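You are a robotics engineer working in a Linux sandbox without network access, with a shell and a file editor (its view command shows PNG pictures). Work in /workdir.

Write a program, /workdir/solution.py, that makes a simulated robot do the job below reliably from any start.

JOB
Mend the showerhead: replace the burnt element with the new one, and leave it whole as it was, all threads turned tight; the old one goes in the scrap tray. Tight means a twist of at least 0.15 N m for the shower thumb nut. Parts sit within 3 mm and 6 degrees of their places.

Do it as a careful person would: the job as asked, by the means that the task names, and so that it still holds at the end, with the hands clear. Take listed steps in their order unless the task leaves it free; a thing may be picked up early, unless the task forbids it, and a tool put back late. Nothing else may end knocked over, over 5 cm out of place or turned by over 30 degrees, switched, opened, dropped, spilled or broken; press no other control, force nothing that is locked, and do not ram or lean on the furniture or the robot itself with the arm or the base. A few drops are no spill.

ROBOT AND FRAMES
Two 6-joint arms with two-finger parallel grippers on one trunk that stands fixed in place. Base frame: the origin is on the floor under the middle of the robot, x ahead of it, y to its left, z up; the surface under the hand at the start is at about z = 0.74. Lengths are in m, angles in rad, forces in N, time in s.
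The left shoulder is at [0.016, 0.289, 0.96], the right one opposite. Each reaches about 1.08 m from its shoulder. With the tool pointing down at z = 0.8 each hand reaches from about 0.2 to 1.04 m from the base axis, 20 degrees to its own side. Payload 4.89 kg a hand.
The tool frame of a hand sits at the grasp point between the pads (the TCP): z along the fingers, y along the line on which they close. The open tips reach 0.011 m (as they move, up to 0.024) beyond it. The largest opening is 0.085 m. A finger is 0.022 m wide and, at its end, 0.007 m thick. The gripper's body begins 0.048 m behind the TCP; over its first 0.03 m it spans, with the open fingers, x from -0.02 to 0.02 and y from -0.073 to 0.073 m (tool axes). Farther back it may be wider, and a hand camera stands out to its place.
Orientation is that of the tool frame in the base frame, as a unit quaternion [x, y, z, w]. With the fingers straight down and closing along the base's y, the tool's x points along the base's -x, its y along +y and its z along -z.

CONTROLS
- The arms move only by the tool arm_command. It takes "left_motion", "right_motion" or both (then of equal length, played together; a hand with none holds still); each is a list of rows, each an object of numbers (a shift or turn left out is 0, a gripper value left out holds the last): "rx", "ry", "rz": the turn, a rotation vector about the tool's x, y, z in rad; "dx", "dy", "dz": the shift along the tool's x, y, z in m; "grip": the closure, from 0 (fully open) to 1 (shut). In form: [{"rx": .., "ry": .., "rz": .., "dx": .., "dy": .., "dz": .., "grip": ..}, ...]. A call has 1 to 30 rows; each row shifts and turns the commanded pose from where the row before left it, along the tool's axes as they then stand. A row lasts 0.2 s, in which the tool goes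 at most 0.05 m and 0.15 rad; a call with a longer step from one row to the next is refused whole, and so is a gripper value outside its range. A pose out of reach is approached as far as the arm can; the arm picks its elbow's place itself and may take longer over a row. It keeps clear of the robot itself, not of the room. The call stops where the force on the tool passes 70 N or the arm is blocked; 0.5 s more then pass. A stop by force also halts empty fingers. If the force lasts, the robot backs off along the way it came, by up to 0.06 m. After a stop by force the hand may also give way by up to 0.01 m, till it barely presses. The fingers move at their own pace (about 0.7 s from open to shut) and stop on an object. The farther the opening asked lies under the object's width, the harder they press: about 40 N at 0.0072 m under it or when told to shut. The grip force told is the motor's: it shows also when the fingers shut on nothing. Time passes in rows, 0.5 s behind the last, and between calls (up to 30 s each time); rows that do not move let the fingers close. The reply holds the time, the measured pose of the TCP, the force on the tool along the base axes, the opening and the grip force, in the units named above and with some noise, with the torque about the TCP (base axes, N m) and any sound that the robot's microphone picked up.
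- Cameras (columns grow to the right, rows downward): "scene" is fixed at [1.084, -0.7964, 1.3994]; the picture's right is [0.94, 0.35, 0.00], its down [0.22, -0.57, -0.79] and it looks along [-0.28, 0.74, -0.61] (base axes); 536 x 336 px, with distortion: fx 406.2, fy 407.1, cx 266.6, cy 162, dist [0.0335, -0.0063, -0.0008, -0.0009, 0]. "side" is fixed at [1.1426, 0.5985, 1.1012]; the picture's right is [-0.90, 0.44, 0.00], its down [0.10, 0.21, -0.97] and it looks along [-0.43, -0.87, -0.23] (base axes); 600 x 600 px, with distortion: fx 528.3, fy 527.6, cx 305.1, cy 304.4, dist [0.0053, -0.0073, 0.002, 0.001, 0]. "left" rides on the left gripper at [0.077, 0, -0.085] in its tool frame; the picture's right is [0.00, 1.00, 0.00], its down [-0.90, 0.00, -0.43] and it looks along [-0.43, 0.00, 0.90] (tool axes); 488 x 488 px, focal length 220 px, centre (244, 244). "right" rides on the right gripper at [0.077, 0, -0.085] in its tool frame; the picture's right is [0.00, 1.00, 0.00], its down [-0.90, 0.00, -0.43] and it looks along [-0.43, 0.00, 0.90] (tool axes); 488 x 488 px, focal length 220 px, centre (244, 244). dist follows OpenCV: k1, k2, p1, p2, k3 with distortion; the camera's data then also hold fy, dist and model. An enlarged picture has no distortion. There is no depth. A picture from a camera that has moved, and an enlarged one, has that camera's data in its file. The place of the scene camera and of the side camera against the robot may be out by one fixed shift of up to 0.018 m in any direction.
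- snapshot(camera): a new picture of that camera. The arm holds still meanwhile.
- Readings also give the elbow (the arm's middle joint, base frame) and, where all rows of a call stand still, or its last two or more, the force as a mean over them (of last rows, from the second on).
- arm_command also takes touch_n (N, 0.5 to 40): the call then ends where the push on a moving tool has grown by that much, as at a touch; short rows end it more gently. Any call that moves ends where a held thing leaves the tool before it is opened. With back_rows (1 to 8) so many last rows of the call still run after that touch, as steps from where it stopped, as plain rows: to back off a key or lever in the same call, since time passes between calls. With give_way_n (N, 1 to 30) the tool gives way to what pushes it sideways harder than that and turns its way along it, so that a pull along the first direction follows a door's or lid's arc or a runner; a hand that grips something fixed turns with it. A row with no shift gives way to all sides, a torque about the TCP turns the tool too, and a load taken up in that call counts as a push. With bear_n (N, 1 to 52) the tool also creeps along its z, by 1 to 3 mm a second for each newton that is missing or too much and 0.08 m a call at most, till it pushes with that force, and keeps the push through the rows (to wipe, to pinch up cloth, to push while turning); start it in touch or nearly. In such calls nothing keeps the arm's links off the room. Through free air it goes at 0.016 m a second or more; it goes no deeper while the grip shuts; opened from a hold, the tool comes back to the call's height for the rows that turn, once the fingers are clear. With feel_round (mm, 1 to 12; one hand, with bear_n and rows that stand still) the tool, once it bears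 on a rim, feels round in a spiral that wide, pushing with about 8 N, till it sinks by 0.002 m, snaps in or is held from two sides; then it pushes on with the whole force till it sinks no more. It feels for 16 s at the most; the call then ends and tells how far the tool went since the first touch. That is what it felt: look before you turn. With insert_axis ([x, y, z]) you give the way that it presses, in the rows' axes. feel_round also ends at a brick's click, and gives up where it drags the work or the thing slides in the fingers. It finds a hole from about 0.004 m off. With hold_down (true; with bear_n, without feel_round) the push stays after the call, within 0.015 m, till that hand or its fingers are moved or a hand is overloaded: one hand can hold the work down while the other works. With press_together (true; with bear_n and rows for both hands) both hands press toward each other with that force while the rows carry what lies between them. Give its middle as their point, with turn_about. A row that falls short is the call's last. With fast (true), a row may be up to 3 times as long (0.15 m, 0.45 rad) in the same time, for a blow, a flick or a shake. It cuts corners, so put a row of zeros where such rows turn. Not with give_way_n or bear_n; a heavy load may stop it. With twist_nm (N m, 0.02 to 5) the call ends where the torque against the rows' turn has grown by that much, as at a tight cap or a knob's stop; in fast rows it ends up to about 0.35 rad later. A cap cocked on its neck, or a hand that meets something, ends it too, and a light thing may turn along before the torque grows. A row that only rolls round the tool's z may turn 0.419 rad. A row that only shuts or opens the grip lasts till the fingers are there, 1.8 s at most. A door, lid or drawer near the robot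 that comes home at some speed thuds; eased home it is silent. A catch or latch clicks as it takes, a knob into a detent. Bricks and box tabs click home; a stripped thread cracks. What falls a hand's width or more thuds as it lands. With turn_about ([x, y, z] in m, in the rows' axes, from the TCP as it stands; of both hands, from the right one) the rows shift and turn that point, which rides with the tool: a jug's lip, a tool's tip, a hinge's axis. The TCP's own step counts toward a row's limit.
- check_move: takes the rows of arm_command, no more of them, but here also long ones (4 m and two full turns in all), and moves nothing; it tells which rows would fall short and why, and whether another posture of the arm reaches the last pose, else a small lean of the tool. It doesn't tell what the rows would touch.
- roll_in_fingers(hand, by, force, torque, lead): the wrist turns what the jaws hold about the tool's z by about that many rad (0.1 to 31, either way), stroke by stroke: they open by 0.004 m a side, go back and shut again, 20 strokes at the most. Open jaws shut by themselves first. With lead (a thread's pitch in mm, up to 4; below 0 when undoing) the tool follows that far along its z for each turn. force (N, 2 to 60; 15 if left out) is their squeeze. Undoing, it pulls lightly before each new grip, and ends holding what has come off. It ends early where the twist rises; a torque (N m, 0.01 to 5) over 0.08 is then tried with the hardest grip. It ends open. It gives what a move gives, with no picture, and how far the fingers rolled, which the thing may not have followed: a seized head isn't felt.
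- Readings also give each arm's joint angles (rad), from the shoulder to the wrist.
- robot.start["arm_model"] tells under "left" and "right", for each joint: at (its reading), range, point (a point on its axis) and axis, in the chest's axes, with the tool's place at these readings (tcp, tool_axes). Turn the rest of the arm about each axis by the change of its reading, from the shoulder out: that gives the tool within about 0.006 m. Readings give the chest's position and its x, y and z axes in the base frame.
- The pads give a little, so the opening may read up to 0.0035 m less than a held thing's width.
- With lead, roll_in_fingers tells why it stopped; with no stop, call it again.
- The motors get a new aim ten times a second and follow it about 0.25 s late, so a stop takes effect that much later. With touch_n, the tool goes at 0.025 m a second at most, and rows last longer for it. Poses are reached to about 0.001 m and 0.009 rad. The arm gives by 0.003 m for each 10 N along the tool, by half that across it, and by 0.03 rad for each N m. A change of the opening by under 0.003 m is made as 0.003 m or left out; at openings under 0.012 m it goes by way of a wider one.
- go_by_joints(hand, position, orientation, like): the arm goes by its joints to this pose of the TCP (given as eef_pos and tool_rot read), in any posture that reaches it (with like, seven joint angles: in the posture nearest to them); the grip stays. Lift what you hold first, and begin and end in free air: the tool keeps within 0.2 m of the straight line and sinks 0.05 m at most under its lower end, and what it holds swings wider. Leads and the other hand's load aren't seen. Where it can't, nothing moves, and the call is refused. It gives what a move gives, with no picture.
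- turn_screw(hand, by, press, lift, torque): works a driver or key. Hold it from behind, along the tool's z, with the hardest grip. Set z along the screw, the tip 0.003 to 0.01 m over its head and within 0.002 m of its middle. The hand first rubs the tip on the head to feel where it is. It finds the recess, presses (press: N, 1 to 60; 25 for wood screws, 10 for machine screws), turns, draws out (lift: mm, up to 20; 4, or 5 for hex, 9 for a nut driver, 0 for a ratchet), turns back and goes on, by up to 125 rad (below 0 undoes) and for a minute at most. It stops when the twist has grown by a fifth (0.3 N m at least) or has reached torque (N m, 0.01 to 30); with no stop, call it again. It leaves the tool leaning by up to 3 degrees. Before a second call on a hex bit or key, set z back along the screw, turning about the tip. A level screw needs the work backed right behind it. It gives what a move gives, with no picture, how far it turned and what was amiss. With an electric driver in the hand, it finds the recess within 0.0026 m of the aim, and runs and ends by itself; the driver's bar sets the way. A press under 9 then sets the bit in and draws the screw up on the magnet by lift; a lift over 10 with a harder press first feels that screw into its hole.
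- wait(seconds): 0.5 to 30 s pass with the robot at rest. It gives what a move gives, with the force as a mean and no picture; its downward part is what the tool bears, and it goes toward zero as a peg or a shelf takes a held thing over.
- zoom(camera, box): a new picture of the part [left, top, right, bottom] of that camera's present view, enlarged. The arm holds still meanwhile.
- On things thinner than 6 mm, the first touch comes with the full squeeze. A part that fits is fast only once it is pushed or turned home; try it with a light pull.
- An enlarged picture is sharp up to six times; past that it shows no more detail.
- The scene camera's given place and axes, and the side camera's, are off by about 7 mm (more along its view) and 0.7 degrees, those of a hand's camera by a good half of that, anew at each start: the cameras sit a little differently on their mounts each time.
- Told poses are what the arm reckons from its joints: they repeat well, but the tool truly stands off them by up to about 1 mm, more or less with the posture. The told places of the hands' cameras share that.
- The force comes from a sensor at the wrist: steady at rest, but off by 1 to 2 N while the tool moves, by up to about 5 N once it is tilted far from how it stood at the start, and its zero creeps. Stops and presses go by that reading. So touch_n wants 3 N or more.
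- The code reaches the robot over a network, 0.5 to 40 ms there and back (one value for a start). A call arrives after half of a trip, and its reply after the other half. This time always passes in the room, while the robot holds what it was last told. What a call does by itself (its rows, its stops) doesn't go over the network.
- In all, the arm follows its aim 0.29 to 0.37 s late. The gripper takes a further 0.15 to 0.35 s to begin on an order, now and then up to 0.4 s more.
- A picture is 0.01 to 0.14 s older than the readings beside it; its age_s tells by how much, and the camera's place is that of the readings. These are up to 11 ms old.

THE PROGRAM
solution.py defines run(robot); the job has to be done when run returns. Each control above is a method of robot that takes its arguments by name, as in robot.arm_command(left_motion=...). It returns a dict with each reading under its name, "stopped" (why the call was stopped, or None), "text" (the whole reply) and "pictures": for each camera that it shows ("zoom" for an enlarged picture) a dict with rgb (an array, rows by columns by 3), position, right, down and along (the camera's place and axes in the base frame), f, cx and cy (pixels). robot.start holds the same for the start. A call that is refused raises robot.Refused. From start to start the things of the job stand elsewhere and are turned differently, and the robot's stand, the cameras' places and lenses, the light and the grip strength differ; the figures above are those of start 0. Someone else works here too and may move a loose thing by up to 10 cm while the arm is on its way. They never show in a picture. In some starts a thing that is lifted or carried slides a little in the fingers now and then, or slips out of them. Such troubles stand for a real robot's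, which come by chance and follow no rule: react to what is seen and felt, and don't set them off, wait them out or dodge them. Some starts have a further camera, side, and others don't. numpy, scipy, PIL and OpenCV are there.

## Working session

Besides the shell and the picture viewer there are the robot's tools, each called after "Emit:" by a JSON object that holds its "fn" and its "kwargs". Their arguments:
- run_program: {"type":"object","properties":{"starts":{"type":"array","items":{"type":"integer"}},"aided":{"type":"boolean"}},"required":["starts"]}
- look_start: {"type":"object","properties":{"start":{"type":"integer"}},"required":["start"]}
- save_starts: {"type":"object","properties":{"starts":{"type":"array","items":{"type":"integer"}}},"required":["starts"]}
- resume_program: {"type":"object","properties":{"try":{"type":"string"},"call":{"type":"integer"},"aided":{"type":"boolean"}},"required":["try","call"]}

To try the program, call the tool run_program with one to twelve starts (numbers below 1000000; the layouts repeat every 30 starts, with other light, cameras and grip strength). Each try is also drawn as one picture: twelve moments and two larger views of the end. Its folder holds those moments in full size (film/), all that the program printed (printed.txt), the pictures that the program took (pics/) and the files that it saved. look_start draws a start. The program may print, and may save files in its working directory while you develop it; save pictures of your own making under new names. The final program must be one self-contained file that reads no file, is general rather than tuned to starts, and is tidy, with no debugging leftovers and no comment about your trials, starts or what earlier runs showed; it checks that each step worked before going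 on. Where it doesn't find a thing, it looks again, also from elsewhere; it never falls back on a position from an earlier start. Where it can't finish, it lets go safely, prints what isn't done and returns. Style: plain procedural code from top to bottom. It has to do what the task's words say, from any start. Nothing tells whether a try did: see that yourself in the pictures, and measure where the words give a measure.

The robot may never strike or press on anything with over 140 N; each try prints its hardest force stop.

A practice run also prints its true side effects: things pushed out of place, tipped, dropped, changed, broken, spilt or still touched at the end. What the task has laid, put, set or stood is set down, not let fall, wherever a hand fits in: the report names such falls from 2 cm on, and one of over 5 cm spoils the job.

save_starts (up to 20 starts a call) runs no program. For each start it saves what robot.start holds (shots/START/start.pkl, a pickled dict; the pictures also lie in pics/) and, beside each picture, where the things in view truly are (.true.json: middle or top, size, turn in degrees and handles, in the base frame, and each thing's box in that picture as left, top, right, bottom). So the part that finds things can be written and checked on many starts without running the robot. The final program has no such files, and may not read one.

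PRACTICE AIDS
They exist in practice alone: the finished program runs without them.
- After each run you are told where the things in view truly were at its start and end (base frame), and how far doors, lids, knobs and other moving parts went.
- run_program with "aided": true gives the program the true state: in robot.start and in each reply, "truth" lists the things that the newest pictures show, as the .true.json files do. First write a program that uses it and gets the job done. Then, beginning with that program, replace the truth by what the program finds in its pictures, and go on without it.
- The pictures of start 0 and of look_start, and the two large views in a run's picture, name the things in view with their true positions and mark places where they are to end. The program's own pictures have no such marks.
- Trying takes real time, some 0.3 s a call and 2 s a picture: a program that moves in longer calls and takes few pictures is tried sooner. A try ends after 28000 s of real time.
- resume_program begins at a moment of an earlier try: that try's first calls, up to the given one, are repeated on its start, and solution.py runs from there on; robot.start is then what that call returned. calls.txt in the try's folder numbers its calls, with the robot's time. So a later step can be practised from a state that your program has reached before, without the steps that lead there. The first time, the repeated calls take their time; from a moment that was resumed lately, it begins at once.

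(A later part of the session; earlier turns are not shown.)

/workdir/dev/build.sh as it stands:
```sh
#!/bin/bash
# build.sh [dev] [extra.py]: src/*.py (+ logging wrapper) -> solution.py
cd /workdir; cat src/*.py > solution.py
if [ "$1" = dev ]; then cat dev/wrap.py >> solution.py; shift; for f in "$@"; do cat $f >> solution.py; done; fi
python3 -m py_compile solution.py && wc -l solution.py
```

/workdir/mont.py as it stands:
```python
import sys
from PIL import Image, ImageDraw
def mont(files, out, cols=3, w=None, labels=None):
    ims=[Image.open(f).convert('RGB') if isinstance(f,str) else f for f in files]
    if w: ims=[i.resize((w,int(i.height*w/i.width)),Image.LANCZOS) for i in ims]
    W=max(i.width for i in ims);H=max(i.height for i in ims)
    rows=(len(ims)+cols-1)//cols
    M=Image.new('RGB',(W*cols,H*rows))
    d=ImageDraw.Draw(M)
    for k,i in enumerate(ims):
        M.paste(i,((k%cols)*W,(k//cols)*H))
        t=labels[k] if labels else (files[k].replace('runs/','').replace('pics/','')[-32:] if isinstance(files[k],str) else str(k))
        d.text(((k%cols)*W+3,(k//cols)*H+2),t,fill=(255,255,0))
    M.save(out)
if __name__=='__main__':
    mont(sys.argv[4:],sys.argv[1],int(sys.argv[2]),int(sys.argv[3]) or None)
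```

```bash
cd /workdir; cat src/f_hand.py src/g_steps.py
```

```text
# ---------------------------------------------------------------- handling a part

def opening_for(name):
    return SHAPES[name]['width'] + 0.018


def height_map(job, name):
    """How high the other things reach over the board."""
    heights = np.zeros(GRID.shape[:2], np.float32)
    for patch in patches(job['things'], 0.006):
        heights[patch] = 0.04
    for other, foot in job['places'].items():
        for radius, _, top in SHAPES[other]['solid'] if other != name else ():
            heights = np.maximum(heights, around(foot, radius) * np.float32(foot[2] + top - job['level']))
    return cv2.blur(cv2.dilate(heights, disc(0.004)), (5, 5))


def best_stance(job, hand, name, options):
    """Choose among (cost, place of the finger tips, yaw, lean) so that the arm has room and reaches."""
    back = np.arange(0, 0.3, 0.012)
    half_x = np.interp(back, (0.06, 0.072, 0.11, 0.16), (0.011, 0.02, 0.04, 0.05))
    half_y = np.interp(back, (0, 0.072, 0.11, 0.16), (opening_for(name) / 2 + 0.007, 0.073, 0.073, 0.04))
    hull = np.concatenate([np.c_[x * half_x, y * half_y, -back] for x in (-1, 0, 1) for y in (-1, 1)]
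                          + [np.c_[x * half_x, 0 * back, -back][back > 0.07] for x in (-1, 1)]
                          + [[(0.095, y, -0.1) for y in (-0.03, 0, 0.03)]])
    heights, near_edge = height_map(job, name), GRID[job['bare']][:, 0].min()

    def total(option):
        cost, tips, yaw, lean = option
        tool = tool_axes([0, 0, 0, yaw, lean])
        tcp = tips - tool[:, 2] * tip_reach(SHAPES[name]['width'])
        points = np.r_[tips + hull @ tool.T, arm_line(hand, tcp, tool)[0] - 0.07 * UP]
        things = sample(heights, (points[None, :, 1::-1] - GRID[0, 0, ::-1]) / CELL)[0]
        leaflet = np.clip(2 * (near_edge - 0.012 - points[:, 0]), 0, 0.26)      # it leans back from the board
        buried = np.maximum(job['level'] + np.maximum(things, leaflet) - points[:, 2], 0).sum()
        stretch = arm_line(hand, np.r_[tcp[:2], clear_height(job, lean)], tool)[1]
        roll = abs(yaw - middle_yaw(hand, upright(np.r_[tcp, yaw, lean])))
        strain = max(stretch - STRETCH, 0) + max(roll - SWING, 0)
        return cost + 20 * buried + 100 * strain + 0.05 * abs(yaw - SIDEWAYS)

    return min(options, key=total)[2:]


def skew_of(axes):
    """The lean at which a part stands upright, from its axes in those of the tool."""
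    return np.arctan2(axes[0, 2], -axes[2, 2])


def grip_point(name, foot, axes, tool):
    """Where the finger tips take a part: low on its side, or past its middle if it has fallen over."""
    shape, middle = SHAPES[name], middle_of(name, foot, axes)
    if abs(axes[2, 2]) < 0.5:
        return middle + 0.003 * axes[:, 2] * (shape is ELEMENT) + 0.006 * tool[:, 2]
    axis, low = axes[:, 2] * np.sign(axes[2, 2]), shape['tips'] - shape['height'] / 2
    if shape['tips'] < 0.003:                  # a flat part is taken as deep as its support allows
        axis, low = UP, max(shape['tips'] - depth_of(name, axes), -0.007)
    skew = tool[:, 0] @ axis
    aside = np.clip(0.02 * skew, -0.009, 0.009)
    return middle + aside * tool[:, 0] + (low + (0.011 - abs(aside)) * abs(skew)) * axis


def stance_for(job, hand, name, foot, axes):
    """The yaw and lean with which to take a part so that it can then be stood upright."""
    tilt, turns = np.arccos(np.clip(axes[2, 2], -1, 1)), np.arange(-24, 25) * np.pi / 12
    if np.sin(tilt) > 0.08:
        yaws = np.arctan2(axes[1, 2], axes[0, 2]) + turns[::12]
    elif 'element' in name:                    # by the flats of its coil, with its plate in sight
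        yaws = yaw_of(axes) + np.r_[turns[::12] - np.pi / 8, turns[::12] + np.pi / 8]
    else:
        yaws = turns
    options = []
    for yaw in yaws:
        for lean in {LEANS[0], -0.25, 0.0, 0.25, 0.45, 0.7, 0.85, *np.clip([-tilt, tilt], LEANS[0], 0.85).round(2)}:
            tool = tool_axes([0, 0, 0, yaw, lean])
            skew = skew_of(tool.T @ axes)
            cost = 2 * abs(skew - np.clip(skew, *LEANS)) + abs(skew) * (3 if name == 'rose' else 0.6) + 0.2 * (lean < 0)
            options.append((cost + 0.3 * (lean != 0 and tilt < 0.08), grip_point(name, foot, axes, tool), yaw, lean))
    return best_stance(job, hand, name, options)


def grasp(job, hand, name, foot, axes, home, stance=None):
    """Close the fingers on a part.  home is where to put it if things go wrong; None is on the spot."""
    yaw, lean = stance or stance_for(job, hand, name, foot, axes)
    tool = tool_axes([0, 0, 0, yaw, lean])
    tips = grip_point(name, foot, axes, tool)
    tcp = tips - tool[:, 2] * tip_reach(SHAPES[name]['width'])
    over = tcp[2] - tips[2] + middle_of(name, foot, axes)[2] + depth_of(name, axes) + 0.002 + 0.03 * abs(lean)
    move(job, hand, opening_for(name))
    travel(job, hand, tcp, yaw, over + 0.005, lean)
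    move(job, hand, shifted(job['aim'][hand], z=over - job['aim'][hand][2]))
    if lower(job, hand, tcp[2], step=0.005) > tcp[2] + 0.003:
        raise Trouble(f'the fingers met something on their way to the {name}')
    idle = dict(idle_push=push_of(job, hand), idle_twist=job['now'][hand + '_moment'][2])
    move(job, hand, 0.0)
    job['held'] = dict(idle, hand=hand, name=name, home=home,
                       foot=(foot - pose(job, hand)[0]) @ tool * [1, 0, 1], axes=tool.T @ axes)
    check_hold(job, hand)


def held_pose(job):
    """Foot and axes of the held part, by where it is thought to sit in the fingers."""
    held = job['held']
    tcp, tool = pose(job, held['hand'])
    return tcp + tool @ held['foot'], tool @ held['axes']


def measure_held(job):
    """See how the part sits in the fingers.  Gives how far that is from what was thought."""
    held = job['held']
    if held['name'] == 'washer':               # the grip squeezes it out of shape
        return 0.0
    before, axes = held_pose(job)
    found = measure(job, held['hand'], held['name'], before, axes, 0.01, IN_HAND)
    if not found:
        raise Trouble(f"the {held['name']} is not seen in the fingers as it was taken")
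    tcp, tool = pose(job, held['hand'])
    held['foot'], held['axes'] = (found[0] - tcp) @ tool, tool.T @ found[1]
    turn = wrapped(yaw_of(found[1]) - yaw_of(axes), np.pi) if 'element' in held['name'] else 0.0
    return max(np.linalg.norm(found[0] - before), 0.017 * abs(turn))


def release(job, hand):
    name, job['held'] = job['held']['name'], None
    move(job, hand, opening_for(name))
    rise(job, hand)


def set_down(job, spot):
    """Stand the held part on a spot, or let it tip over toward that if the tool cannot lean so far."""
    held = job['held']
    hand, name, skew = held['hand'], held['name'], skew_of(held['axes'])
    leans = np.clip(skew, *LEANS) * np.array([1.0, 0.85, 0.7]) if abs(skew) > 0.1 else [0.0]

    def tcp_for(yaw, lean):
        tool = tool_axes([0, 0, 0, yaw, lean])
        return spot + depth_of(name, tool @ held['axes']) * UP - tool @ middle_of(name, held['foot'], held['axes'])

    reach = tip_reach(SHAPES[name]['width'])
    yaw, lean = best_stance(job, hand, name, [
        (abs(skew - lean), tcp_for(yaw, lean) + reach * tool_axes([0, 0, 0, yaw, lean])[:, 2], yaw, lean)
        for yaw in np.arange(-12, 13) * np.pi / 12 for lean in leans])
    tcp = tcp_for(yaw, lean)
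    travel(job, hand, tcp, yaw, lean=lean)
    move(job, hand, shifted(job['aim'][hand], z=tcp[2] + 0.018 + 0.03 * abs(lean) - job['aim'][hand][2]))
    lower(job, hand, tcp[2] - 0.008)
    job['places'][name] = np.r_[middle_of(name, *held_pose(job))[:2], spot[2]]
    release(job, hand)


def look_past_held(job, hand, place):
    """Carry the part to where the camera is over a place and sees it beside the part."""
    travel(job, hand, place - [0.0, max(0.052 + SHAPES[job['held']['name']]['radius'], 0.077), 0.0])


def put_back(job):
    """After a trouble: set down what is held, open the fingers and lift both hands clear."""
    for _ in range(2):
        try:
            if job['held'] and job['held']['home'] is not None:
                home, job['held']['home'] = job['held']['home'], None
                set_down(job, home)
            if job['held']:
                move(job, job['held']['hand'], measured_aim(job, job['held']['hand']))
                release(job, job['held']['hand'])
            for hand in BASES:
                if gap_of(job, hand) < 0.03:
                    move(job, hand, 0.045)
                rise(job, hand)
            return
        except Trouble as trouble:
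            print('while letting go:', trouble)


# ---------------------------------------------------------------- the nut on its thread

def ease(job):
    """The aim at which the right hand stays where it is and presses no more."""
    aim = job['aim']['right']
    return np.r_[aim[:2], pose(job, 'right')[0][2], aim[3:]]


def grip_nut(job, foot_z, yaw):
    """Take hold of the nut, whose foot is at that height on the rod, with the wrist at that yaw."""
    foot = np.r_[job['places']['body'][:2], foot_z]
    if not job['held']:
        grasp(job, 'right', 'nut', foot, np.eye(3), None, (yaw, 0.0))
        return
    held, job['held'] = job['held'], None
    move(job, 'right', ease(job), 0.039, np.r_[ease(job)[:3], yaw, 0.0])
    job['aim']['right'] = ease(job)
    move(job, 'right', np.r_[ease(job)[:2], foot_z + held['foot'][2], yaw, 0.0], 0.0)
    job['held'] = held
    check_hold(job, 'right')


def turn_nut(job, angle, force, **manner):
    """Bear on the gripped nut and turn it along its thread; a positive angle undoes it."""
    press(job, force)
    return move(job, 'right', shifted(job['aim']['right'], z=angle * LEAD, yaw=angle), **manner)


def on_thread(job):
    """Pull lightly at the gripped nut.  Tells whether the weight of the showerhead comes with it."""
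    eased = ease(job)
    move(job, 'right', shifted(eased, z=0.0035), step=0.003)
    caught = job['held']['idle_push'] - push_of(job, 'right') > 2.7
    if caught:
        move(job, 'right', eased, step=0.002)
    return caught


def undo_nut(job):
    """Unscrew the nut, stroke by stroke, until it comes free; near the thread's end the push is light."""
    yaw, rise_by = middle_yaw('right', job['places']['body']) - SWING, 2 * SWING * LEAD
    for count in range(10):
        last = (count + 1) * rise_by > THREAD
        grip_nut(job, seat_of(job, 'nut')[2] + min(count * rise_by, THREAD), yaw)
        turn_nut(job, 2 * SWING, PUSH / 2 if last else PUSH, roll=0.4 if count else 0.2)
        if last and not on_thread(job):
            return
    raise Trouble('the nut does not come off')


def start_nut(job):
    """Give the nut, which rests on the rod's tip, its first turn.  Tells whether the thread has taken it."""
    home, job['held']['home'] = job['held']['home'], None
    turn_nut(job, -2 * SWING, PUSH / 2, roll=0.2, twist_nm=0.1)
    if not on_thread(job):
        job['held']['home'] = home
    return job['held']['home'] is None


def tighten_nut(job):
    """Run the nut down to its seat, then tighten it while pressing so that the body stays put."""
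    find_body(job)
    seat, yaw = seat_of(job, 'nut')[2], middle_yaw('right', job['places']['body']) + SWING
    for count in range(1, 9):
        grip_nut(job, seat + max(THREAD - count * 2 * SWING * LEAD, 0.0), yaw)
        if turn_nut(job, -2 * SWING, PUSH, roll=0.1, twist_nm=0.08):
            break
    else:
        raise Trouble('the nut does not run down the thread')
    if job['aim']['right'][3] < yaw - 2 * SWING + 1.1:
        grip_nut(job, seat, yaw)
    for _ in range(27):
        turn_nut(job, -0.04, PUSH, roll=0.021)
        if held_pose(job)[0][2] < seat - 0.01:
            raise Trouble('the fingers slide down the nut')
        if job['now']['right_moment'][2] - job['held']['idle_twist'] > TIGHT:
            press(job, 0)
            release(job, 'right')
            return
    raise Trouble('the nut does not get tight')


# ---------------------------------------------------------------- the steps

def draw_near(job):
    """Lift the showerhead a little toward the robot, by its nut, if it stands too far away to be worked on."""
    foot = find_body(job)[0]
    too_far = span_from('right', foot) - REACH
    if too_far > 0:
        way = np.r_[BASES['right'] - foot[:2], 0] / span_from('right', foot) * (too_far + 0.012)
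        grasp(job, 'right', 'nut', seat_of(job, 'nut'), np.eye(3), None)
        gripping = job['aim']['right']
        move(job, 'right', shifted(gripping, z=0.008), shifted(gripping, *way[:2], z=0.008), step=0.005)
        lower(job, 'right', gripping[2] - 0.002, step=0.002)
        release(job, 'right')
        job['places']['body'] = foot + way
        if span_from('right', find_body(job)[0]) > REACH:
            raise Trouble('the showerhead is out of reach')


def feel_nut(job):
    """The height of the nut's top, felt with the shut fingers."""
    top = seat_of(job, 'nut')[2] + SHAPES['nut']['height'] + tip_reach(0.0)
    move(job, 'right', 0.0)
    travel(job, 'right', job['places']['body'], z=top + 0.02)
    touch = lower(job, 'right', top - 0.015, step=0.002)
    if touch < top - 0.012:
        raise Trouble('the fingers did not meet the nut')
    move(job, 'right', shifted(job['aim']['right'], z=0.012), 0.085)
    return touch - tip_reach(0.0)


def calibrate(job):
    """Measure the board's level by touch, then the right camera's place by the rose's holes."""
    draw_near(job)
    job['level'] = feel_nut(job) - SHAPES['nut']['seat'] - SHAPES['nut']['height']
    foot = np.r_[job['places']['body'][:2], job['level'] + SHAPES['rose']['seat']]
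    axes, sightings = np.eye(3), []
    for shift, yaw, height in ((0, -2.4, 0.155), (0, 0.8, 0.155), (0.08, SIDEWAYS, 0.21), (0, SIDEWAYS, 0.155)):
        travel(job, 'right', foot - [shift / 4, shift, 0], yaw, job['level'] + height)
        view = look_at(job, 'right', foot + HOLES[0, 2] * UP, 0.062)
        _, turn, share, pairs = fit_rose(view, 'rose', foot, axes, 0.02, LOOSELY)
        if share < 0.45:
            raise Trouble("the rose's holes are not seen")
        axes = spin(yaw_of(turn))
        sightings.append((view['picture'], *pairs))
    fix, foot, miss = camera_fix(sightings, foot, axes)
    if miss > 1.2:
        raise Trouble('the views of the rose do not agree')
    job['fix']['right'], job['calibrated'] = fix, True
    job['places']['body'] = np.r_[foot[:2], job['level']]


def lift(job):
    """Raise the part just taken; from now on its old place tells nothing."""
    hand, name = job['held']['hand'], job['held']['name']
    job['places'].pop(name, None)
    job['before'] = dict(job['surveys'])
    job['fitted'] = [other for other in job['fitted'] if other != name]
    rise(job, hand, step=0.015)


def stand_on_board(job, name):
    """Find a loose part and see to it that it stands upright on the board, in reach.  Gives its foot and axes."""
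    for _ in range(5):
        foot, axes = find_loose(job, name)
        if axes[2, 2] > 0.997 and abs(foot[2] - job['level']) < 0.003 and in_reach(name, foot):
            if stance_for(job, 'right', name, foot, axes)[1] == 0:
                return foot, axes
        take_stock(job, name)
        grasp(job, 'right', name, foot, axes, free_spot(job, name))
        lift(job)
        set_down(job, job['held']['home'])
    raise Trouble(f'the {name} does not come to stand on the board')


def take_off(job, name):
    """Take the topmost part off the rod and stand it on the board."""
    take_stock(job, name)
    spot = free_spot(job, name)
    found = find_on_rod(job, name)
    if found:
        if name == 'nut':
            undo_nut(job)
            job['held']['home'] = spot
        else:
            grasp(job, 'right', name, *found, spot)
        lift(job)
        set_down(job, spot)
    elif name == 'nut' and name in job['fitted']:
        raise Trouble('the nut is not seen on its seat')
    stand_on_board(job, name)


def bring_over_rod(job, name):
    """Line the held part up with the rod, and the element's holes with the pins.  Gives the pins' yaw."""
    look_past_held(job, 'right', job['places']['body'])
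    measure_held(job)
    body = measure_body(job, job['places']['body'], 0.012)
    if not body:
        raise Trouble('the showerhead is not where it was')
    rod = body[0]
    if 'rose' in job['fitted']:                # the rose has some play on the rod
        rod = rod_tip(look_at(job, 'right', rod + 0.105 * UP, 0.01), rod)
    if rod is None:
        raise Trouble("the rod's tip is not seen")
    yaw = middle_yaw('right', rod) + SWING if name == 'nut' else SIDEWAYS
    for _ in range(3):
        if name == 'new element':
            turn = yaw_of(body[1]) - yaw_of(held_pose(job)[1])
            yaw = SIDEWAYS + wrapped(job['aim']['right'][3] + turn - SIDEWAYS, np.pi)
        travel(job, 'right', rod - tool_axes([0, 0, 0, yaw, 0]) @ job['held']['foot'], yaw)
        if measure_held(job) < 0.0008:
            break
    if held_pose(job)[1][2, 2] < np.cos(SHAPES[name]['play']):
        raise Trouble(f'the {name} has tilted in the fingers')
    return yaw_of(body[1])


def lower_onto_rod(job, name):
    """Let the held part down to its seat, the nut to its thread; where it catches, try a little aside."""
    shape, centre, below = SHAPES[name], job['aim']['right'], job['held']['foot'][2]
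    seat = seat_of(job, name)[2] + THREAD * (name == 'nut')
    landing = seat + max(below, tip_reach(shape['width'])) + shape.get('drop', 0.002)
    for x, y in ring(0.0014, 0.0, 6)[[0, 3, 1, 4, 2, 5, 0], :2]:
        if lower(job, 'right', seat + below - 0.004) < landing and (name != 'nut' or start_nut(job)):
            return
        raised = shifted(job['aim']['right'], z=0.006)
        move(job, 'right', raised, np.r_[centre[:2] + [x, y], raised[2], centre[3:]], step=0.01)
    raise Trouble(f'the {name} does not go onto the rod')


def put_on(job, name):
    """Take a part from the board and fit it on the rod."""
    if name in COVERS and name not in job['places'] and find_on_rod(job, name):
        return
    take_stock(job, name)
    foot, axes = stand_on_board(job, name)
    grasp(job, 'right', name, foot, axes, foot)
    lift(job)
    pins = bring_over_rod(job, name)
    lower_onto_rod(job, name)
    release(job, 'right')
    found = name == 'nut' or find_on_rod(job, name)
    if not found:
        raise Trouble(f'the {name} is not seen on its seat')
    if name == 'new element' and abs(wrapped(yaw_of(found[1]) - pins, np.pi)) > 0.15:
        take_off(job, name)
        raise Trouble(f'the {name} sat beside its pins')


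def tray_is_filled(job):
    return any(read_tray(survey(job, lookout), job['level'])[1] for lookout in LOOKOUTS[::-2])


def scrap(job):
    """Lay the burnt element in the tray, with the left hand if that is too far for the right one."""
    name = 'burnt element'
    if name not in job['places'] and tray_is_filled(job):
        return
    take_stock(job, name)
    foot, axes = stand_on_board(job, name)
    hand = 'right' if span_from('right', job['tray']) < REACH else 'left'
    grasp(job, hand, name, foot, axes, foot)
    lift(job)
    look_past_held(job, hand, job['tray'])
    tray = read_tray(look_round(job, hand), job['level'])[0]
    if tray is None or span_from(hand, tray) > REACH + 0.01:
        raise Trouble('the scrap tray is not where it was')
    set_down(job, tray + UP * TRAY_FLOOR)
    del job['places'][name]
    if not tray_is_filled(job):
        raise Trouble(f'the {name} is not seen in the tray')


def check_whole(job):
    if not find_on_rod(job, 'nut') or abs(feel_nut(job) - seat_of(job, 'nut')[2] - SHAPES['nut']['height']) > 0.0015:
        raise Trouble('the nut does not stand as high as it did')


def begin(robot):
    job = dict(robot=robot, now=dict(robot.start), level=BOARD_LEVEL, calibrated=False, held=None, tray=None,
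               places={}, fitted=['burnt element'] + COVERS, aim={}, cameras={}, fix={},
               surveys={}, before={}, palettes={})
    for hand in BASES:
        tcp, tool = pose(job, hand)
        view = make_view(robot.start['pictures'][hand], np.zeros(6))
        job['cameras'][hand] = dict(view, eye=(view['eye'] - tcp) @ tool, axes=tool.T @ view['axes'])
        job['aim'][hand], job['fix'][hand] = measured_aim(job, hand), np.zeros(6)
    return job


def attempt(job, step, *arguments):
    """Try a step a few times.  Tells whether it was done."""
    for _ in range(5):
        try:
            step(job, *arguments)
            return True
        except Trouble as trouble:
            print('trouble:', trouble)
            put_back(job)
    return False


def run(robot):
    job = begin(robot)
    steps = [('measure the showerhead', calibrate), ('find the scrap tray', find_tray),
             ('find the new element', find_loose, 'new element')]
    steps += [(f'take off the {name}', take_off, name) for name in job['fitted'][::-1]]
    steps += [(f'fit the {name}', put_on, name) for name in ['new element'] + COVERS]
    steps += [('tighten the nut', tighten_nut), ('check that it is whole', check_whole),
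              ('scrap the burnt element', scrap)]
    while steps and attempt(job, *steps[0][1:]):
        print('done:', steps.pop(0)[0])
    for hand in BASES:
        attempt(job, rest, hand)
    if steps:
        print('not done:', '; '.join(step[0] for step in steps))
```

```bash
cd /workdir; cat dev/wrap.py dev/x_drop3.py dev/vis.py dev/show.py dev/ed.py; ls runs | tail -40
```

```text
# ================= development logging (not part of the final program)
import pickle as _pickle, time as _time, io as _io
from PIL import Image as _Image
np.set_printoptions(precision=1, suppress=True, linewidth=200)
_LOG, _FITS, _TRUE, _J = [], [], {}, {}
_NAMES = {'body': 'showerhead body', 'new element': 'new element', 'burnt element': 'burnt element', 'chamber': 'heating chamber',
          'spreader': 'water spreader', 'rose': 'spray rose', 'washer': 'red sealing washer', 'nut': 'shower thumb nut'}
def _say(*a):
    _LOG.append('%6.1f ' % _J['job']['now']['time_s'] + ' '.join(str(x) for x in a))
_call, _run, _begin, _print = call, run, begin, print
def print(*a):
    _say('##', *a)
    if not str(a[0]).startswith('done'): _print('[%.0f]' % _J['job']['now']['time_s'], *a)
def begin(robot):
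    _J['job'] = _begin(robot); return _J['job']
def call(job, control, **a):
    job['now'].pop('truth', None)
    r = _call(job, control, **a); _J['n'] = _J.get('n', 0) + 1
    if control in ('zoom', 'snapshot'):
        _TRUE.clear()
        for t in r.get('truth') or []: _TRUE[t['name']] = t
        pic = r['pictures']['zoom' if control == 'zoom' else a['camera']]
        _FITS.append(dict(n=_J['n'], control=control, pic={k: v for k, v in picture_view(job, a['camera'], pic)['picture'].items() if k != 'rgb'}, truth=dict(_TRUE), hand=a['camera'],
                          fix=job['fix'][a['camera']], pose=pose(job, a['camera']), gap=gap_of(job, a['camera']), level=job['level'], fits=[]))
    else:
        h = a.get('hand') or ('left' if 'left_motion' in a else 'right')
        extra = [l for l in r['text'].split('\n') if l and not l.startswith(('left_', 'right_', 'chest', 'time_s', 'right joints', 'left joints'))]
        m = measured_aim(job, h)
        _say('c%d' % _J['n'], control[:3], len(a.get(h + '_motion', [])), *[k for k in a if k in ('touch_n', 'twist_nm')], h[0], m[:3] * 1e3, np.degrees(m[3:]), 'F', np.array(r[h + '_contact_force']),
             'Mz', r[h + '_moment'][2], 'gap', r[h + '_finger_gap'], 'f', r[h + '_finger_force'], *[e[:170] for e in extra])
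    return r
def _fit(f):
    def g(view, name, foot, axes, span, slack, *a):
        t0 = _time.process_time(); r = f(view, name, foot, axes, span, slack, *a)
        t = _TRUE.get(_NAMES.get(name)); e = ''
        if t and name != 'body': e = 'err %s yaw %.0f tilt %s' % ((r[0] - np.r_[t['centre'][:2], t['foot_top_z'][0]]) * 1e3, t['yaw'], t.get('tilt'))
        _FITS[-1]['fits'].append(dict(name=name, guess=(foot, axes), span=span, slack=slack, result=r[:3]))
        _say('c%d   fit' % _J['n'], name, 'q %.2f' % r[2], r[0] * 1e3, 'moved', (r[0] - foot) * 1e3, 'yaw %.1f tilt %.1f' % (np.degrees(yaw_of(r[1])), np.degrees(np.arccos(min(1, r[1][2, 2])))), e, 't %.1f' % (_time.process_time() - t0))
        return r
    return g
fit_outline, fit_rose = _fit(fit_outline), _fit(fit_rose)
_fit_anyhow = fit_anyhow
def fit_anyhow(views, name, place, span):
    t0 = _time.process_time(); r = _fit_anyhow(views, name, place, span); t = _TRUE.get(_NAMES.get(name))
    _FITS[-4]['any'] = dict(name=name, place=place, span=span, result=r, places=dict(_J['job']['places']))
    _say('c%d   anyhow' % _J['n'], name, 'q %.2f' % r[2], 'mid', middle_of(name, *r[:2]) * 1e3, 'tilt %.0f' % np.degrees(np.arccos(min(1, r[1][2, 2]))),
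         t and 'err %s tilt %s' % ((middle_of(name, *r[:2]) - t['centre']) * 1e3, t['tilt']), 't %.0f' % (_time.process_time() - t0))
    return r
_likeness = likeness
def likeness(a, b):
    r = _likeness(a, b); _say('   likeness %.2f' % r); return r
_candidates = candidates
def candidates(job, name, lookout):
    r = _candidates(job, name, lookout); _say('   candidates', name, *['%s%s' % (p[:2] * 1e3, '*' * int(n)) for p, n in r]); return r
_camera_fix = camera_fix
def camera_fix(*a):
    r = _camera_fix(*a); _say('   fix', r[0] * 1e3, r[1] * 1e3, 'rms %.2f' % r[2], 'level %.4f' % _J['job']['level']); return r
def run(robot):
    try:
        _run(robot)
    finally:
        open('log.txt', 'w').write('\n'.join(_LOG) + '\n'); _pickle.dump(_FITS, open('fits.pkl', 'wb'))
        _print('end at', _J['job']['now']['time_s'], 'calls', _J.get('n'))

# ================= experiment: the whole job, with the fingers opened at random moments of a carry
_lift0, _call1, _begin1, _X = lift, call, begin, dict(n=0, k=None, lost=0)
class _Enough(Exception): pass
def begin(robot):
    _X['rng'] = np.random.default_rng(int(robot.start['pictures']['right']['rgb'].astype(int).sum()))
    _X['when'] = set(_X['rng'].choice(15, 4, replace=False).tolist())
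    return _begin1(robot)
def lift(job):
    _X['k'] = int(_X['rng'].integers(2, 19)) if _X['n'] in _X['when'] else None
    if job['held']['name'] == 'nut' and _X['k']: _X['k'] += int(_X['rng'].integers(0, 15))
    _X['n'] += 1
    _lift0(job)
def call(job, control, **a):
    if job['now']['time_s'] > 2300 or sum('was not found' in l for l in _LOG) > 1: raise _Enough
    if _X['k'] is not None and job['held'] and control == 'arm_command':
        rows = a[job['held']['hand'] + '_motion']
        if 'touch_n' in a: _X['k'] = None; _X['when'].add(_X['n'])
        elif _X['k'] < len(rows):
            rows[_X['k']]['grip'] = float(1 - (SHAPES[job['held']['name']]['width'] + .012) / .085)
            _X['k'] = None; _say('## forced drop', job['held']['name'])
        else: _X['k'] -= len(rows)
    return _call1(job, control, **a)
_run1 = _run
def _run(robot):
    try: _run1(robot)
    except _Enough: _print('cut short')
_print0 = print
def print(*a):
    _print0(*[str(x).replace('is not between the fingers', 'lost').replace('trouble:', '')[:90] for x in a])
import pickle, json, time, sys
from PIL import Image
from mont import mont
import glob
for _f in sorted(glob.glob('/workdir/src/*.py')): exec(compile(open(_f).read(), _f, 'exec'))
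np.set_printoptions(precision=4,suppress=True,linewidth=170)
def load(f):
    p=json.load(open(f+'.json')); p={k:(np.array(v) if isinstance(v,list) else v) for k,v in p.items()}
    p['rgb']=np.array(Image.open(f+'.png').convert('RGB')); return p
def overlay(view,name,foot,axes,scale=1):
    im=cv2.resize(view['picture']['rgb'],None,fx=scale,fy=scale,interpolation=cv2.INTER_CUBIC)
    if name=='rose': P=HOLES
    else:
        sh=SHAPES[name]; E=sh['keys'] if name=='nut' else np.r_[sh['rings'],sh.get('keys',np.zeros((0,6)))]
        P,_=visible_edges(view,name,E,foot,axes)
    for u in project(view,P@axes.T+foot): cv2.circle(im,tuple(int(q) for q in (u+0.5)*scale),1,(0,255,0),-1)
    return Image.fromarray(im)
def yawof(a): return np.degrees(np.arctan2(a[1,0],a[0,0]))
def tiltof(a): return np.degrees(np.arccos(min(1,a[2,2])))
import os
def fits_of(run):
    F=pickle.load(open(f'/workdir/runs/{run}/fits.pkl','rb'))
    files=sorted(f for f in glob.glob(f'/workdir/runs/{run}/pics/*.png') if not os.path.basename(f).startswith('000_'))
    files.sort(key=lambda f:int(os.path.basename(f).split('_')[0]))
    assert len(files)==len(F),(len(files),len(F))
    for e,f in zip(F,files): e['file']=f; e['run']=run
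    return F
def view_of(e):
    pic=dict(e['pic'],rgb=np.array(Image.open(e['file']).convert('RGB')))
    return make_view(pic,e['fix'],[finger_blocker(*e['pose'],e['gap'])])
from vis import *
# show.py run n n n ... [run n n ...]
ims=[];lab=[]
for a in sys.argv[1:]:
    if '_' in a: F={e['n']:e for e in fits_of(a)}; continue
    e=F[int(a)]; v=view_of(e)
    if e['fits']:
        f=e['fits'][-1]; ims.append(overlay(v,f['name'],*f['result'][:2])); lab.append(f"{e['run']} {a} {f['name']} q{f['result'][2]:.2f}")
    else: ims.append(Image.fromarray(v['picture']['rgb'])); lab.append(a)
mont(ims,'m.png',4,0,lab)
def sub(p,a,b):
    p='/workdir/'+p; s=open(p).read(); assert s.count(a)==1,(p,a,s.count(a)); open(p,'w').write(s.replace(a,b))
def cut(p,a,b,new):
    p='/workdir/'+p; s=open(p).read(); i=s.index(a); j=s.index(b,i) if b else len(s); open(p,'w').write(s[:i]+new+s[j:])
022_start2
022_start31
022_start35
022_start41
023_start2
023_start3
023_start31
023_start4
023_start5
023_start6
024_start10
024_start12
024_start41
024_start6
024_start8
024_start9
025_start100
025_start102
025_start103
025_start104
025_start105
025_start106
025_start107
025_start108
025_start96
025_start97
025_start98
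025_start99
026_start120
026_start121
026_start122
026_start123
026_start124
026_start125
026_start127
026_start129
026_start130
026_start131
026_start133
026_start139
```

```bash
cd /workdir; dev/build.sh; grep -n "##\|anyhow\|likeness\|candidates" runs/026_start129/log.txt | sed -n 1,200p | cut -c1-200 | tail -70
```

```text
1405 solution.py
5:   7.1    candidates body [756.5 -98.6]
28:  35.2 ## done: measure the showerhead
29:  35.2 ## done: find the scrap tray
33:  40.3    candidates new element [689.5 203.2] [720.8 -39.6] [ 700.9 -308.3]
43:  51.4 ## done: find the new element
91: 146.2 ## done: take off the nut
114: 174.7 ## done: take off the washer
137: 203.7 ## done: take off the rose
151: 221.7 ## forced drop spreader
153: 224.5 ##  the spreader lost
164: 238.8    candidates spreader [690.3 212.1] [722.  -36.2] [ 779.2 -131.9]
177: 255.4    candidates spreader [714.9 -24.1]
184: 264.8    candidates spreader [725.5 -38.2]
191: 274.4    candidates spreader [690.3 212.6] [722.1 -36.5] [ 779.3 -131.8]
200: 286.2 c199   anyhow spreader q 0.49 mid [ 724.  -149.2  764.2] tilt 99 err [-50.    8.8 -42.8] tilt 51 t 6
201: 286.2    likeness 0.25
210: 302.2 c211   anyhow spreader q 0.44 mid [728.9 184.3 774.8] tilt 78 err [-45.1 342.3 -32.2] tilt 51 t 6
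211: 302.2    likeness 0.00
220: 318.6 c223   anyhow spreader q 0.51 mid [756.9 -76.3 765.6] tilt 51 err [-17.1  81.7 -41.4] tilt 51 t 7
221: 318.6    likeness 0.00
230: 336.0 c235   anyhow spreader q 0.62 mid [ 810.2 -117.5  765.8] tilt 58 err [ 36.2  40.5 -41.2] tilt 51 t 5
231: 336.0    likeness 0.03
235: 346.0    candidates spreader [714.7 -24.4]
244: 357.4 c251   anyhow spreader q 0.43 mid [749.3 -37.4 762.3] tilt 87 err [-24.7 120.6 -44.7] tilt 51 t 6
245: 357.4    likeness 0.33
249: 368.6    candidates spreader [725.6 -38.3]
258: 380.1 c267   anyhow spreader q 0.54 mid [761.  -77.7 766.7] tilt 46 err [-13.   80.3 -40.3] tilt 51 t 7
259: 380.1    likeness 0.00
260: 380.1 ##  the spreader was not found
271: 401.2    candidates spreader [689.5 211.9] [722.6 -36.9] [ 779.2 -131.9]
284: 416.2    candidates spreader [714.4 -24.5]
291: 425.8    candidates spreader [725.1 -38.9] [727.  210.2]
301: 438.3    candidates spreader [689.6 212.4] [721.6 -38.4] [ 779.2 -131.9]
310: 450.3 c321   anyhow spreader q 0.47 mid [ 724.9 -151.7  764.8] tilt 97 err [-49.1   6.3 -42.2] tilt 51 t 6
311: 450.3    likeness 0.32
320: 466.3 c333   anyhow spreader q 0.42 mid [682.7 208.6 763.6] tilt 90 err [-91.3 366.6 -43.4] tilt 51 t 6
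321: 466.3    likeness 0.00
330: 482.7 c345   anyhow spreader q 0.53 mid [747.8 -78.4 766.1] tilt 54 err [-26.2  79.6 -40.9] tilt 51 t 7
331: 482.7    likeness 0.00
340: 500.1 c357   anyhow spreader q 0.64 mid [ 807.  -114.2  765. ] tilt 50 err [ 33.   43.8 -42. ] tilt 51 t 5
341: 500.1    likeness 0.07
345: 510.2    candidates spreader [715.2 -24.7]
354: 521.8 c373   anyhow spreader q 0.42 mid [745.1 -39.4 757.5] tilt 88 err [-28.9 118.6 -49.5] tilt 51 t 7
355: 521.8    likeness 0.33
359: 533.6    candidates spreader [724.4 -38.8]
368: 545.9 c389   anyhow spreader q 0.55 mid [763.5 -74.8 767.7] tilt 51 err [-10.5  83.2 -39.3] tilt 51 t 6
369: 545.9    likeness 0.00
370: 545.9 ##  the spreader was not found
```

Emit:
{"fn": "run_program", "kwargs": {"starts": [140,141]}}

```text
start 140: the program ran to its end; ended at 716 s after 460 calls; force stops 0; side effects: none; picture: runs/027_start140/film.png
truly, at the start (base frame, m): showerhead body middle [0.775, -0.241, 0.802], turned 130.0 degrees; new element middle [0.813, -0.4, 0.764], turned 110.0 degrees; spray rose middle [0.799, -0.269, 0.814], turned 130.0 degrees; red sealing washer middle [0.799, -0.269, 0.848], turned 130.0 degrees; shower thumb nut middle [0.799, -0.269, 0.859], turned 130.0 degrees; shower scrap top [0.735, 0.09, 0.752], turned 90.0 degrees; showerhead leaflet middle [0.546, -0.197, 0.873], turned 90.0 degrees; scrap tray middle [0.735, 0.09, 0.759], turned 90.0 degrees
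truly, at the end (base frame, m): showerhead body middle [0.778, -0.241, 0.802], turned 130.0 degrees; new element middle [0.802, -0.269, 0.794], turned 129.0 degrees; spray rose middle [0.802, -0.269, 0.814], turned 130.0 degrees; red sealing washer middle [0.802, -0.269, 0.848], turned 127.0 degrees; shower thumb nut middle [0.802, -0.269, 0.859], turned -88.0 degrees; burnt element middle [0.736, 0.091, 0.768], turned 112.0 degrees; shower scrap top [0.735, 0.09, 0.752], turned 90.0 degrees; showerhead leaflet middle [0.546, -0.197, 0.873], turned 90.0 degrees
done: measure the showerhead
done: find the scrap tray
done: find the new element
done: take off the nut
done: take off the washer
done: take off the rose
done: take off the spreader
done: take off the chamber
done: take off the burnt element
done: fit the new element
done: fit the chamber
done: fit the spreader
done: fit the rose
done: fit the washer
done: fit the nut
done: tighten the nut
done: check that it is whole
done: scrap the burnt element

start 141: the program ran to its end; ended at 799 s after 535 calls; force stops 0; side effects: none; picture: runs/027_start141/film.png
truly, at the start (base frame, m): showerhead body middle [0.859, -0.176, 0.802], turned 58.0 degrees; new element middle [0.825, -0.358, 0.764], turned -73.0 degrees; spray rose middle [0.839, -0.207, 0.814], turned 58.0 degrees; red sealing washer middle [0.839, -0.207, 0.848], turned 58.0 degrees; shower thumb nut middle [0.839, -0.207, 0.859], turned 58.0 degrees; shower scrap top [0.739, 0.115, 0.752], turned 90.0 degrees; showerhead leaflet middle [0.547, -0.175, 0.873], turned 90.0 degrees; scrap tray middle [0.739, 0.115, 0.759], turned 90.0 degrees; repair board middle [0.824, -0.175, 0.744], turned 90.0 degrees
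truly, at the end (base frame, m): showerhead body middle [0.86, -0.177, 0.802], turned 55.0 degrees; new element middle [0.84, -0.207, 0.794], turned -125.0 degrees; spray rose middle [0.839, -0.207, 0.814], turned 60.0 degrees; red sealing washer middle [0.839, -0.207, 0.848], turned 59.0 degrees; shower thumb nut middle [0.839, -0.207, 0.859], turned -157.0 degrees; burnt element middle [0.739, 0.117, 0.768], turned 68.0 degrees; shower scrap top [0.739, 0.115, 0.752], turned 90.0 degrees; showerhead leaflet middle [0.547, -0.175, 0.873], turned 90.0 degrees
done: measure the showerhead
done: find the scrap tray
done: find the new element
done: take off the nut
done: take off the washer
done: take off the rose
done: take off the spreader
done: take off the chamber
done: take off the burnt element
done: fit the new element
done: fit the chamber
done: fit the spreader
done: fit the rose
done: fit the washer
trouble: the nut does not go onto the rod
done: fit the nut
done: tighten the nut
done: check that it is whole
done: scrap the burnt element
```

View /workdir/runs/027_start141/film.png

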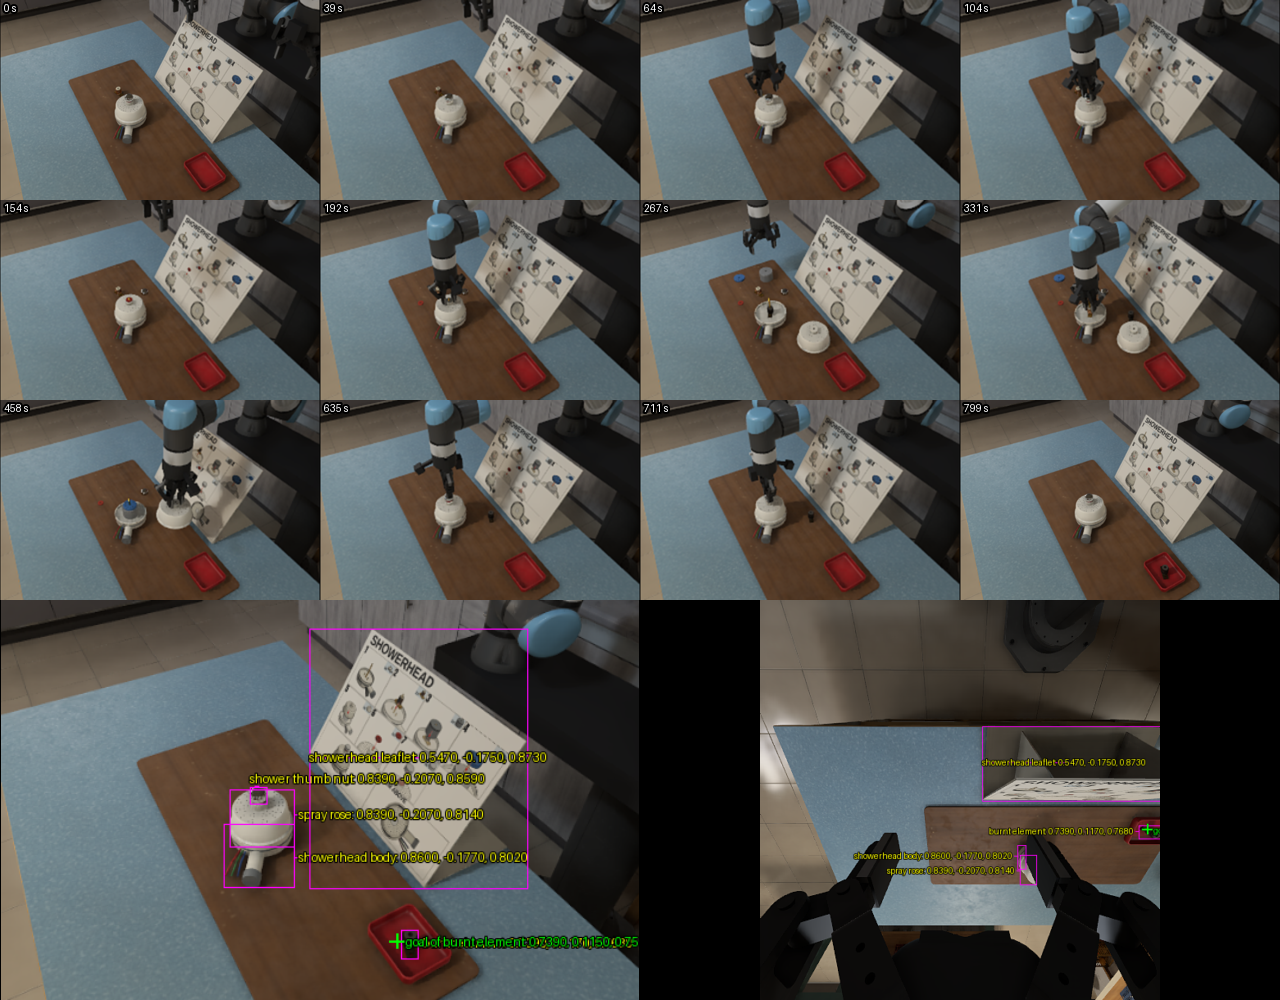

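```bash
cd /workdir
ls runs/027_start141; grep -n "" runs/027_start141/calls.txt | sed -n 330,440p | cut -c1-220
```

```text
calls.txt
film
film.png
pics
printed.txt
solution.py
330:330 462.6 s arm_command
331:331 463.4 s go_by_joints
332:332 463.4 s zoom
333:333 470.2 s arm_command
334:334 471.5 s arm_command
335:335 472.7 s arm_command
336:336 474.0 s arm_command
337:337 475.0 s arm_command
338:338 475.9 s go_by_joints
339:339 475.9 s zoom
340:340 476.1 s zoom
341:341 476.2 s zoom
342:342 477.7 s arm_command
343:343 480.7 s arm_command
344:344 481.6 s go_by_joints
345:345 481.6 s snapshot
346:346 484.7 s arm_command
347:347 485.5 s go_by_joints
348:348 485.5 s zoom
349:349 487.6 s arm_command
350:350 488.4 s go_by_joints
351:351 489.9 s arm_command
352:352 490.9 s arm_command
353:353 492.4 s arm_command
354:354 494.8 s arm_command
355:355 496.1 s arm_command
356:356 496.9 s go_by_joints
357:357 496.9 s zoom
358:358 496.9 s zoom
359:359 498.0 s arm_command
360:360 498.9 s go_by_joints
361:361 502.3 s arm_command
362:362 503.4 s arm_command
363:363 504.7 s arm_command
364:364 505.7 s arm_command
365:365 506.5 s go_by_joints
366:366 506.5 s zoom
367:367 506.6 s zoom
368:368 508.1 s arm_command
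369:369 511.1 s arm_command
370:370 512.0 s go_by_joints
371:371 512.0 s snapshot
372:372 515.1 s arm_command
373:373 516.0 s go_by_joints
374:374 516.0 s zoom
375:375 517.9 s arm_command
376:376 518.8 s go_by_joints
377:377 520.0 s arm_command
378:378 521.4 s arm_command
379:379 523.3 s arm_command
380:380 525.8 s arm_command
381:381 527.0 s arm_command
382:382 527.8 s go_by_joints
383:383 527.9 s zoom
384:384 528.9 s zoom
385:385 529.0 s zoom
386:386 535.6 s arm_command
387:387 536.7 s arm_command
388:388 537.5 s go_by_joints
389:389 537.5 s zoom
390:390 540.8 s arm_command
391:391 541.9 s arm_command
392:392 543.0 s arm_command
393:393 544.3 s arm_command
394:394 545.4 s arm_command
395:395 546.5 s arm_command
396:396 547.9 s arm_command
397:397 549.0 s arm_command
398:398 550.1 s arm_command
399:399 551.5 s arm_command
400:400 552.5 s arm_command
401:401 553.6 s arm_command
402:402 555.1 s arm_command
403:403 556.1 s arm_command
404:404 557.2 s arm_command
405:405 558.5 s arm_command
406:406 559.5 s arm_command
407:407 560.6 s arm_command
408:408 561.9 s arm_command
409:409 563.0 s arm_command
410:410 564.0 s arm_command
411:411 564.9 s arm_command
412:412 571.6 s arm_command
413:413 572.6 s arm_command
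414:414 573.5 s go_by_joints
415:415 574.7 s arm_command
416:416 576.6 s arm_command
417:417 577.7 s arm_command
418:418 578.9 s arm_command
419:419 580.4 s arm_command
420:420 581.8 s arm_command
421:421 584.9 s arm_command
422:422 585.7 s go_by_joints
423:423 585.7 s snapshot
424:424 588.9 s arm_command
425:425 589.8 s go_by_joints
426:426 589.8 s zoom
427:427 591.8 s arm_command
428:428 592.6 s go_by_joints
429:429 593.9 s arm_command
430:430 595.3 s arm_command
431:431 597.2 s arm_command
432:432 599.6 s arm_command
433:433 600.9 s arm_command
434:434 601.7 s go_by_joints
435:435 601.7 s zoom
436:436 602.8 s zoom
437:437 602.8 s zoom
438:438 609.5 s arm_command
439:439 610.5 s arm_command
440:440 611.3 s go_by_joints
```

```bash
cd /workdir; export PYTHONPATH=$PYTHONPATH:/workdir:/workdir/dev; ls runs/027_start141/pics | tail -50 | tr '\n' ' '; cat mont.py
```

```text
391_zoom.json 391_zoom.png 400_zoom.json 400_zoom.png 401_zoom.json 401_zoom.png 409_zoom.json 409_zoom.png 410_zoom.json 410_zoom.png 415_right.json 415_right.png 418_zoom.json 418_zoom.png 427_zoom.json 427_zoom.png 428_zoom.json 428_zoom.png 429_zoom.json 429_zoom.png 433_zoom.json 433_zoom.png 469_right.json 469_right.png 472_zoom.json 472_zoom.png 482_zoom.json 482_zoom.png 483_zoom.json 483_zoom.png 484_zoom.json 484_zoom.png 488_zoom.json 488_zoom.png 490_zoom.json 490_zoom.png 501_zoom.json 501_zoom.png 552_zoom.json 552_zoom.png 553_zoom.json 553_zoom.png 562_right.json 562_right.png 565_zoom.json 565_zoom.png 574_right.json 574_right.png 586_right.json 586_right.png import sys
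from PIL import Image, ImageDraw
def mont(files, out, cols=3, w=None, labels=None):
    ims=[Image.open(f).convert('RGB') if isinstance(f,str) else f for f in files]
    if w: ims=[i.resize((w,int(i.height*w/i.width)),Image.LANCZOS) for i in ims]
    W=max(i.width for i in ims);H=max(i.height for i in ims)
    rows=(len(ims)+cols-1)//cols
    M=Image.new('RGB',(W*cols,H*rows))
    d=ImageDraw.Draw(M)
    for k,i in enumerate(ims):
        M.paste(i,((k%cols)*W,(k//cols)*H))
        t=labels[k] if labels else (files[k].replace('runs/','').replace('pics/','')[-32:] if isinstance(files[k],str) else str(k))
        d.text(((k%cols)*W+3,(k//cols)*H+2),t,fill=(255,255,0))
    M.save(out)
if __name__=='__main__':
    mont(sys.argv[4:],sys.argv[1],int(sys.argv[2]),int(sys.argv[3]) or None)
```

```bash
cd /workdir; P=runs/027_start141/pics; python3 mont.py m.png 4 0 $P/{427,428,429,433,482,483,484,488}_zoom.png; cat $P/433_zoom.json; cat $P/488_zoom.json
```

```text
{"position": [0.9166, -0.2242, 0.9851], "right": [-0.2406, -0.9707, 0.0015], "down": [-0.8752, 0.2175, 0.4322], "along": [-0.4198, 0.1028, -0.9018], "f": 874.6, "cx": 246.0, "cy": 71.4, "age_s": 0.018}{"position": [0.9169, -0.2252, 0.9862], "right": [-0.2366, -0.9716, -0.0002], "down": [-0.8768, 0.2135, 0.431], "along": [-0.4187, 0.1021, -0.9024], "f": 874.6, "cx": 246.0, "cy": 71.4, "age_s": 0.027}
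```

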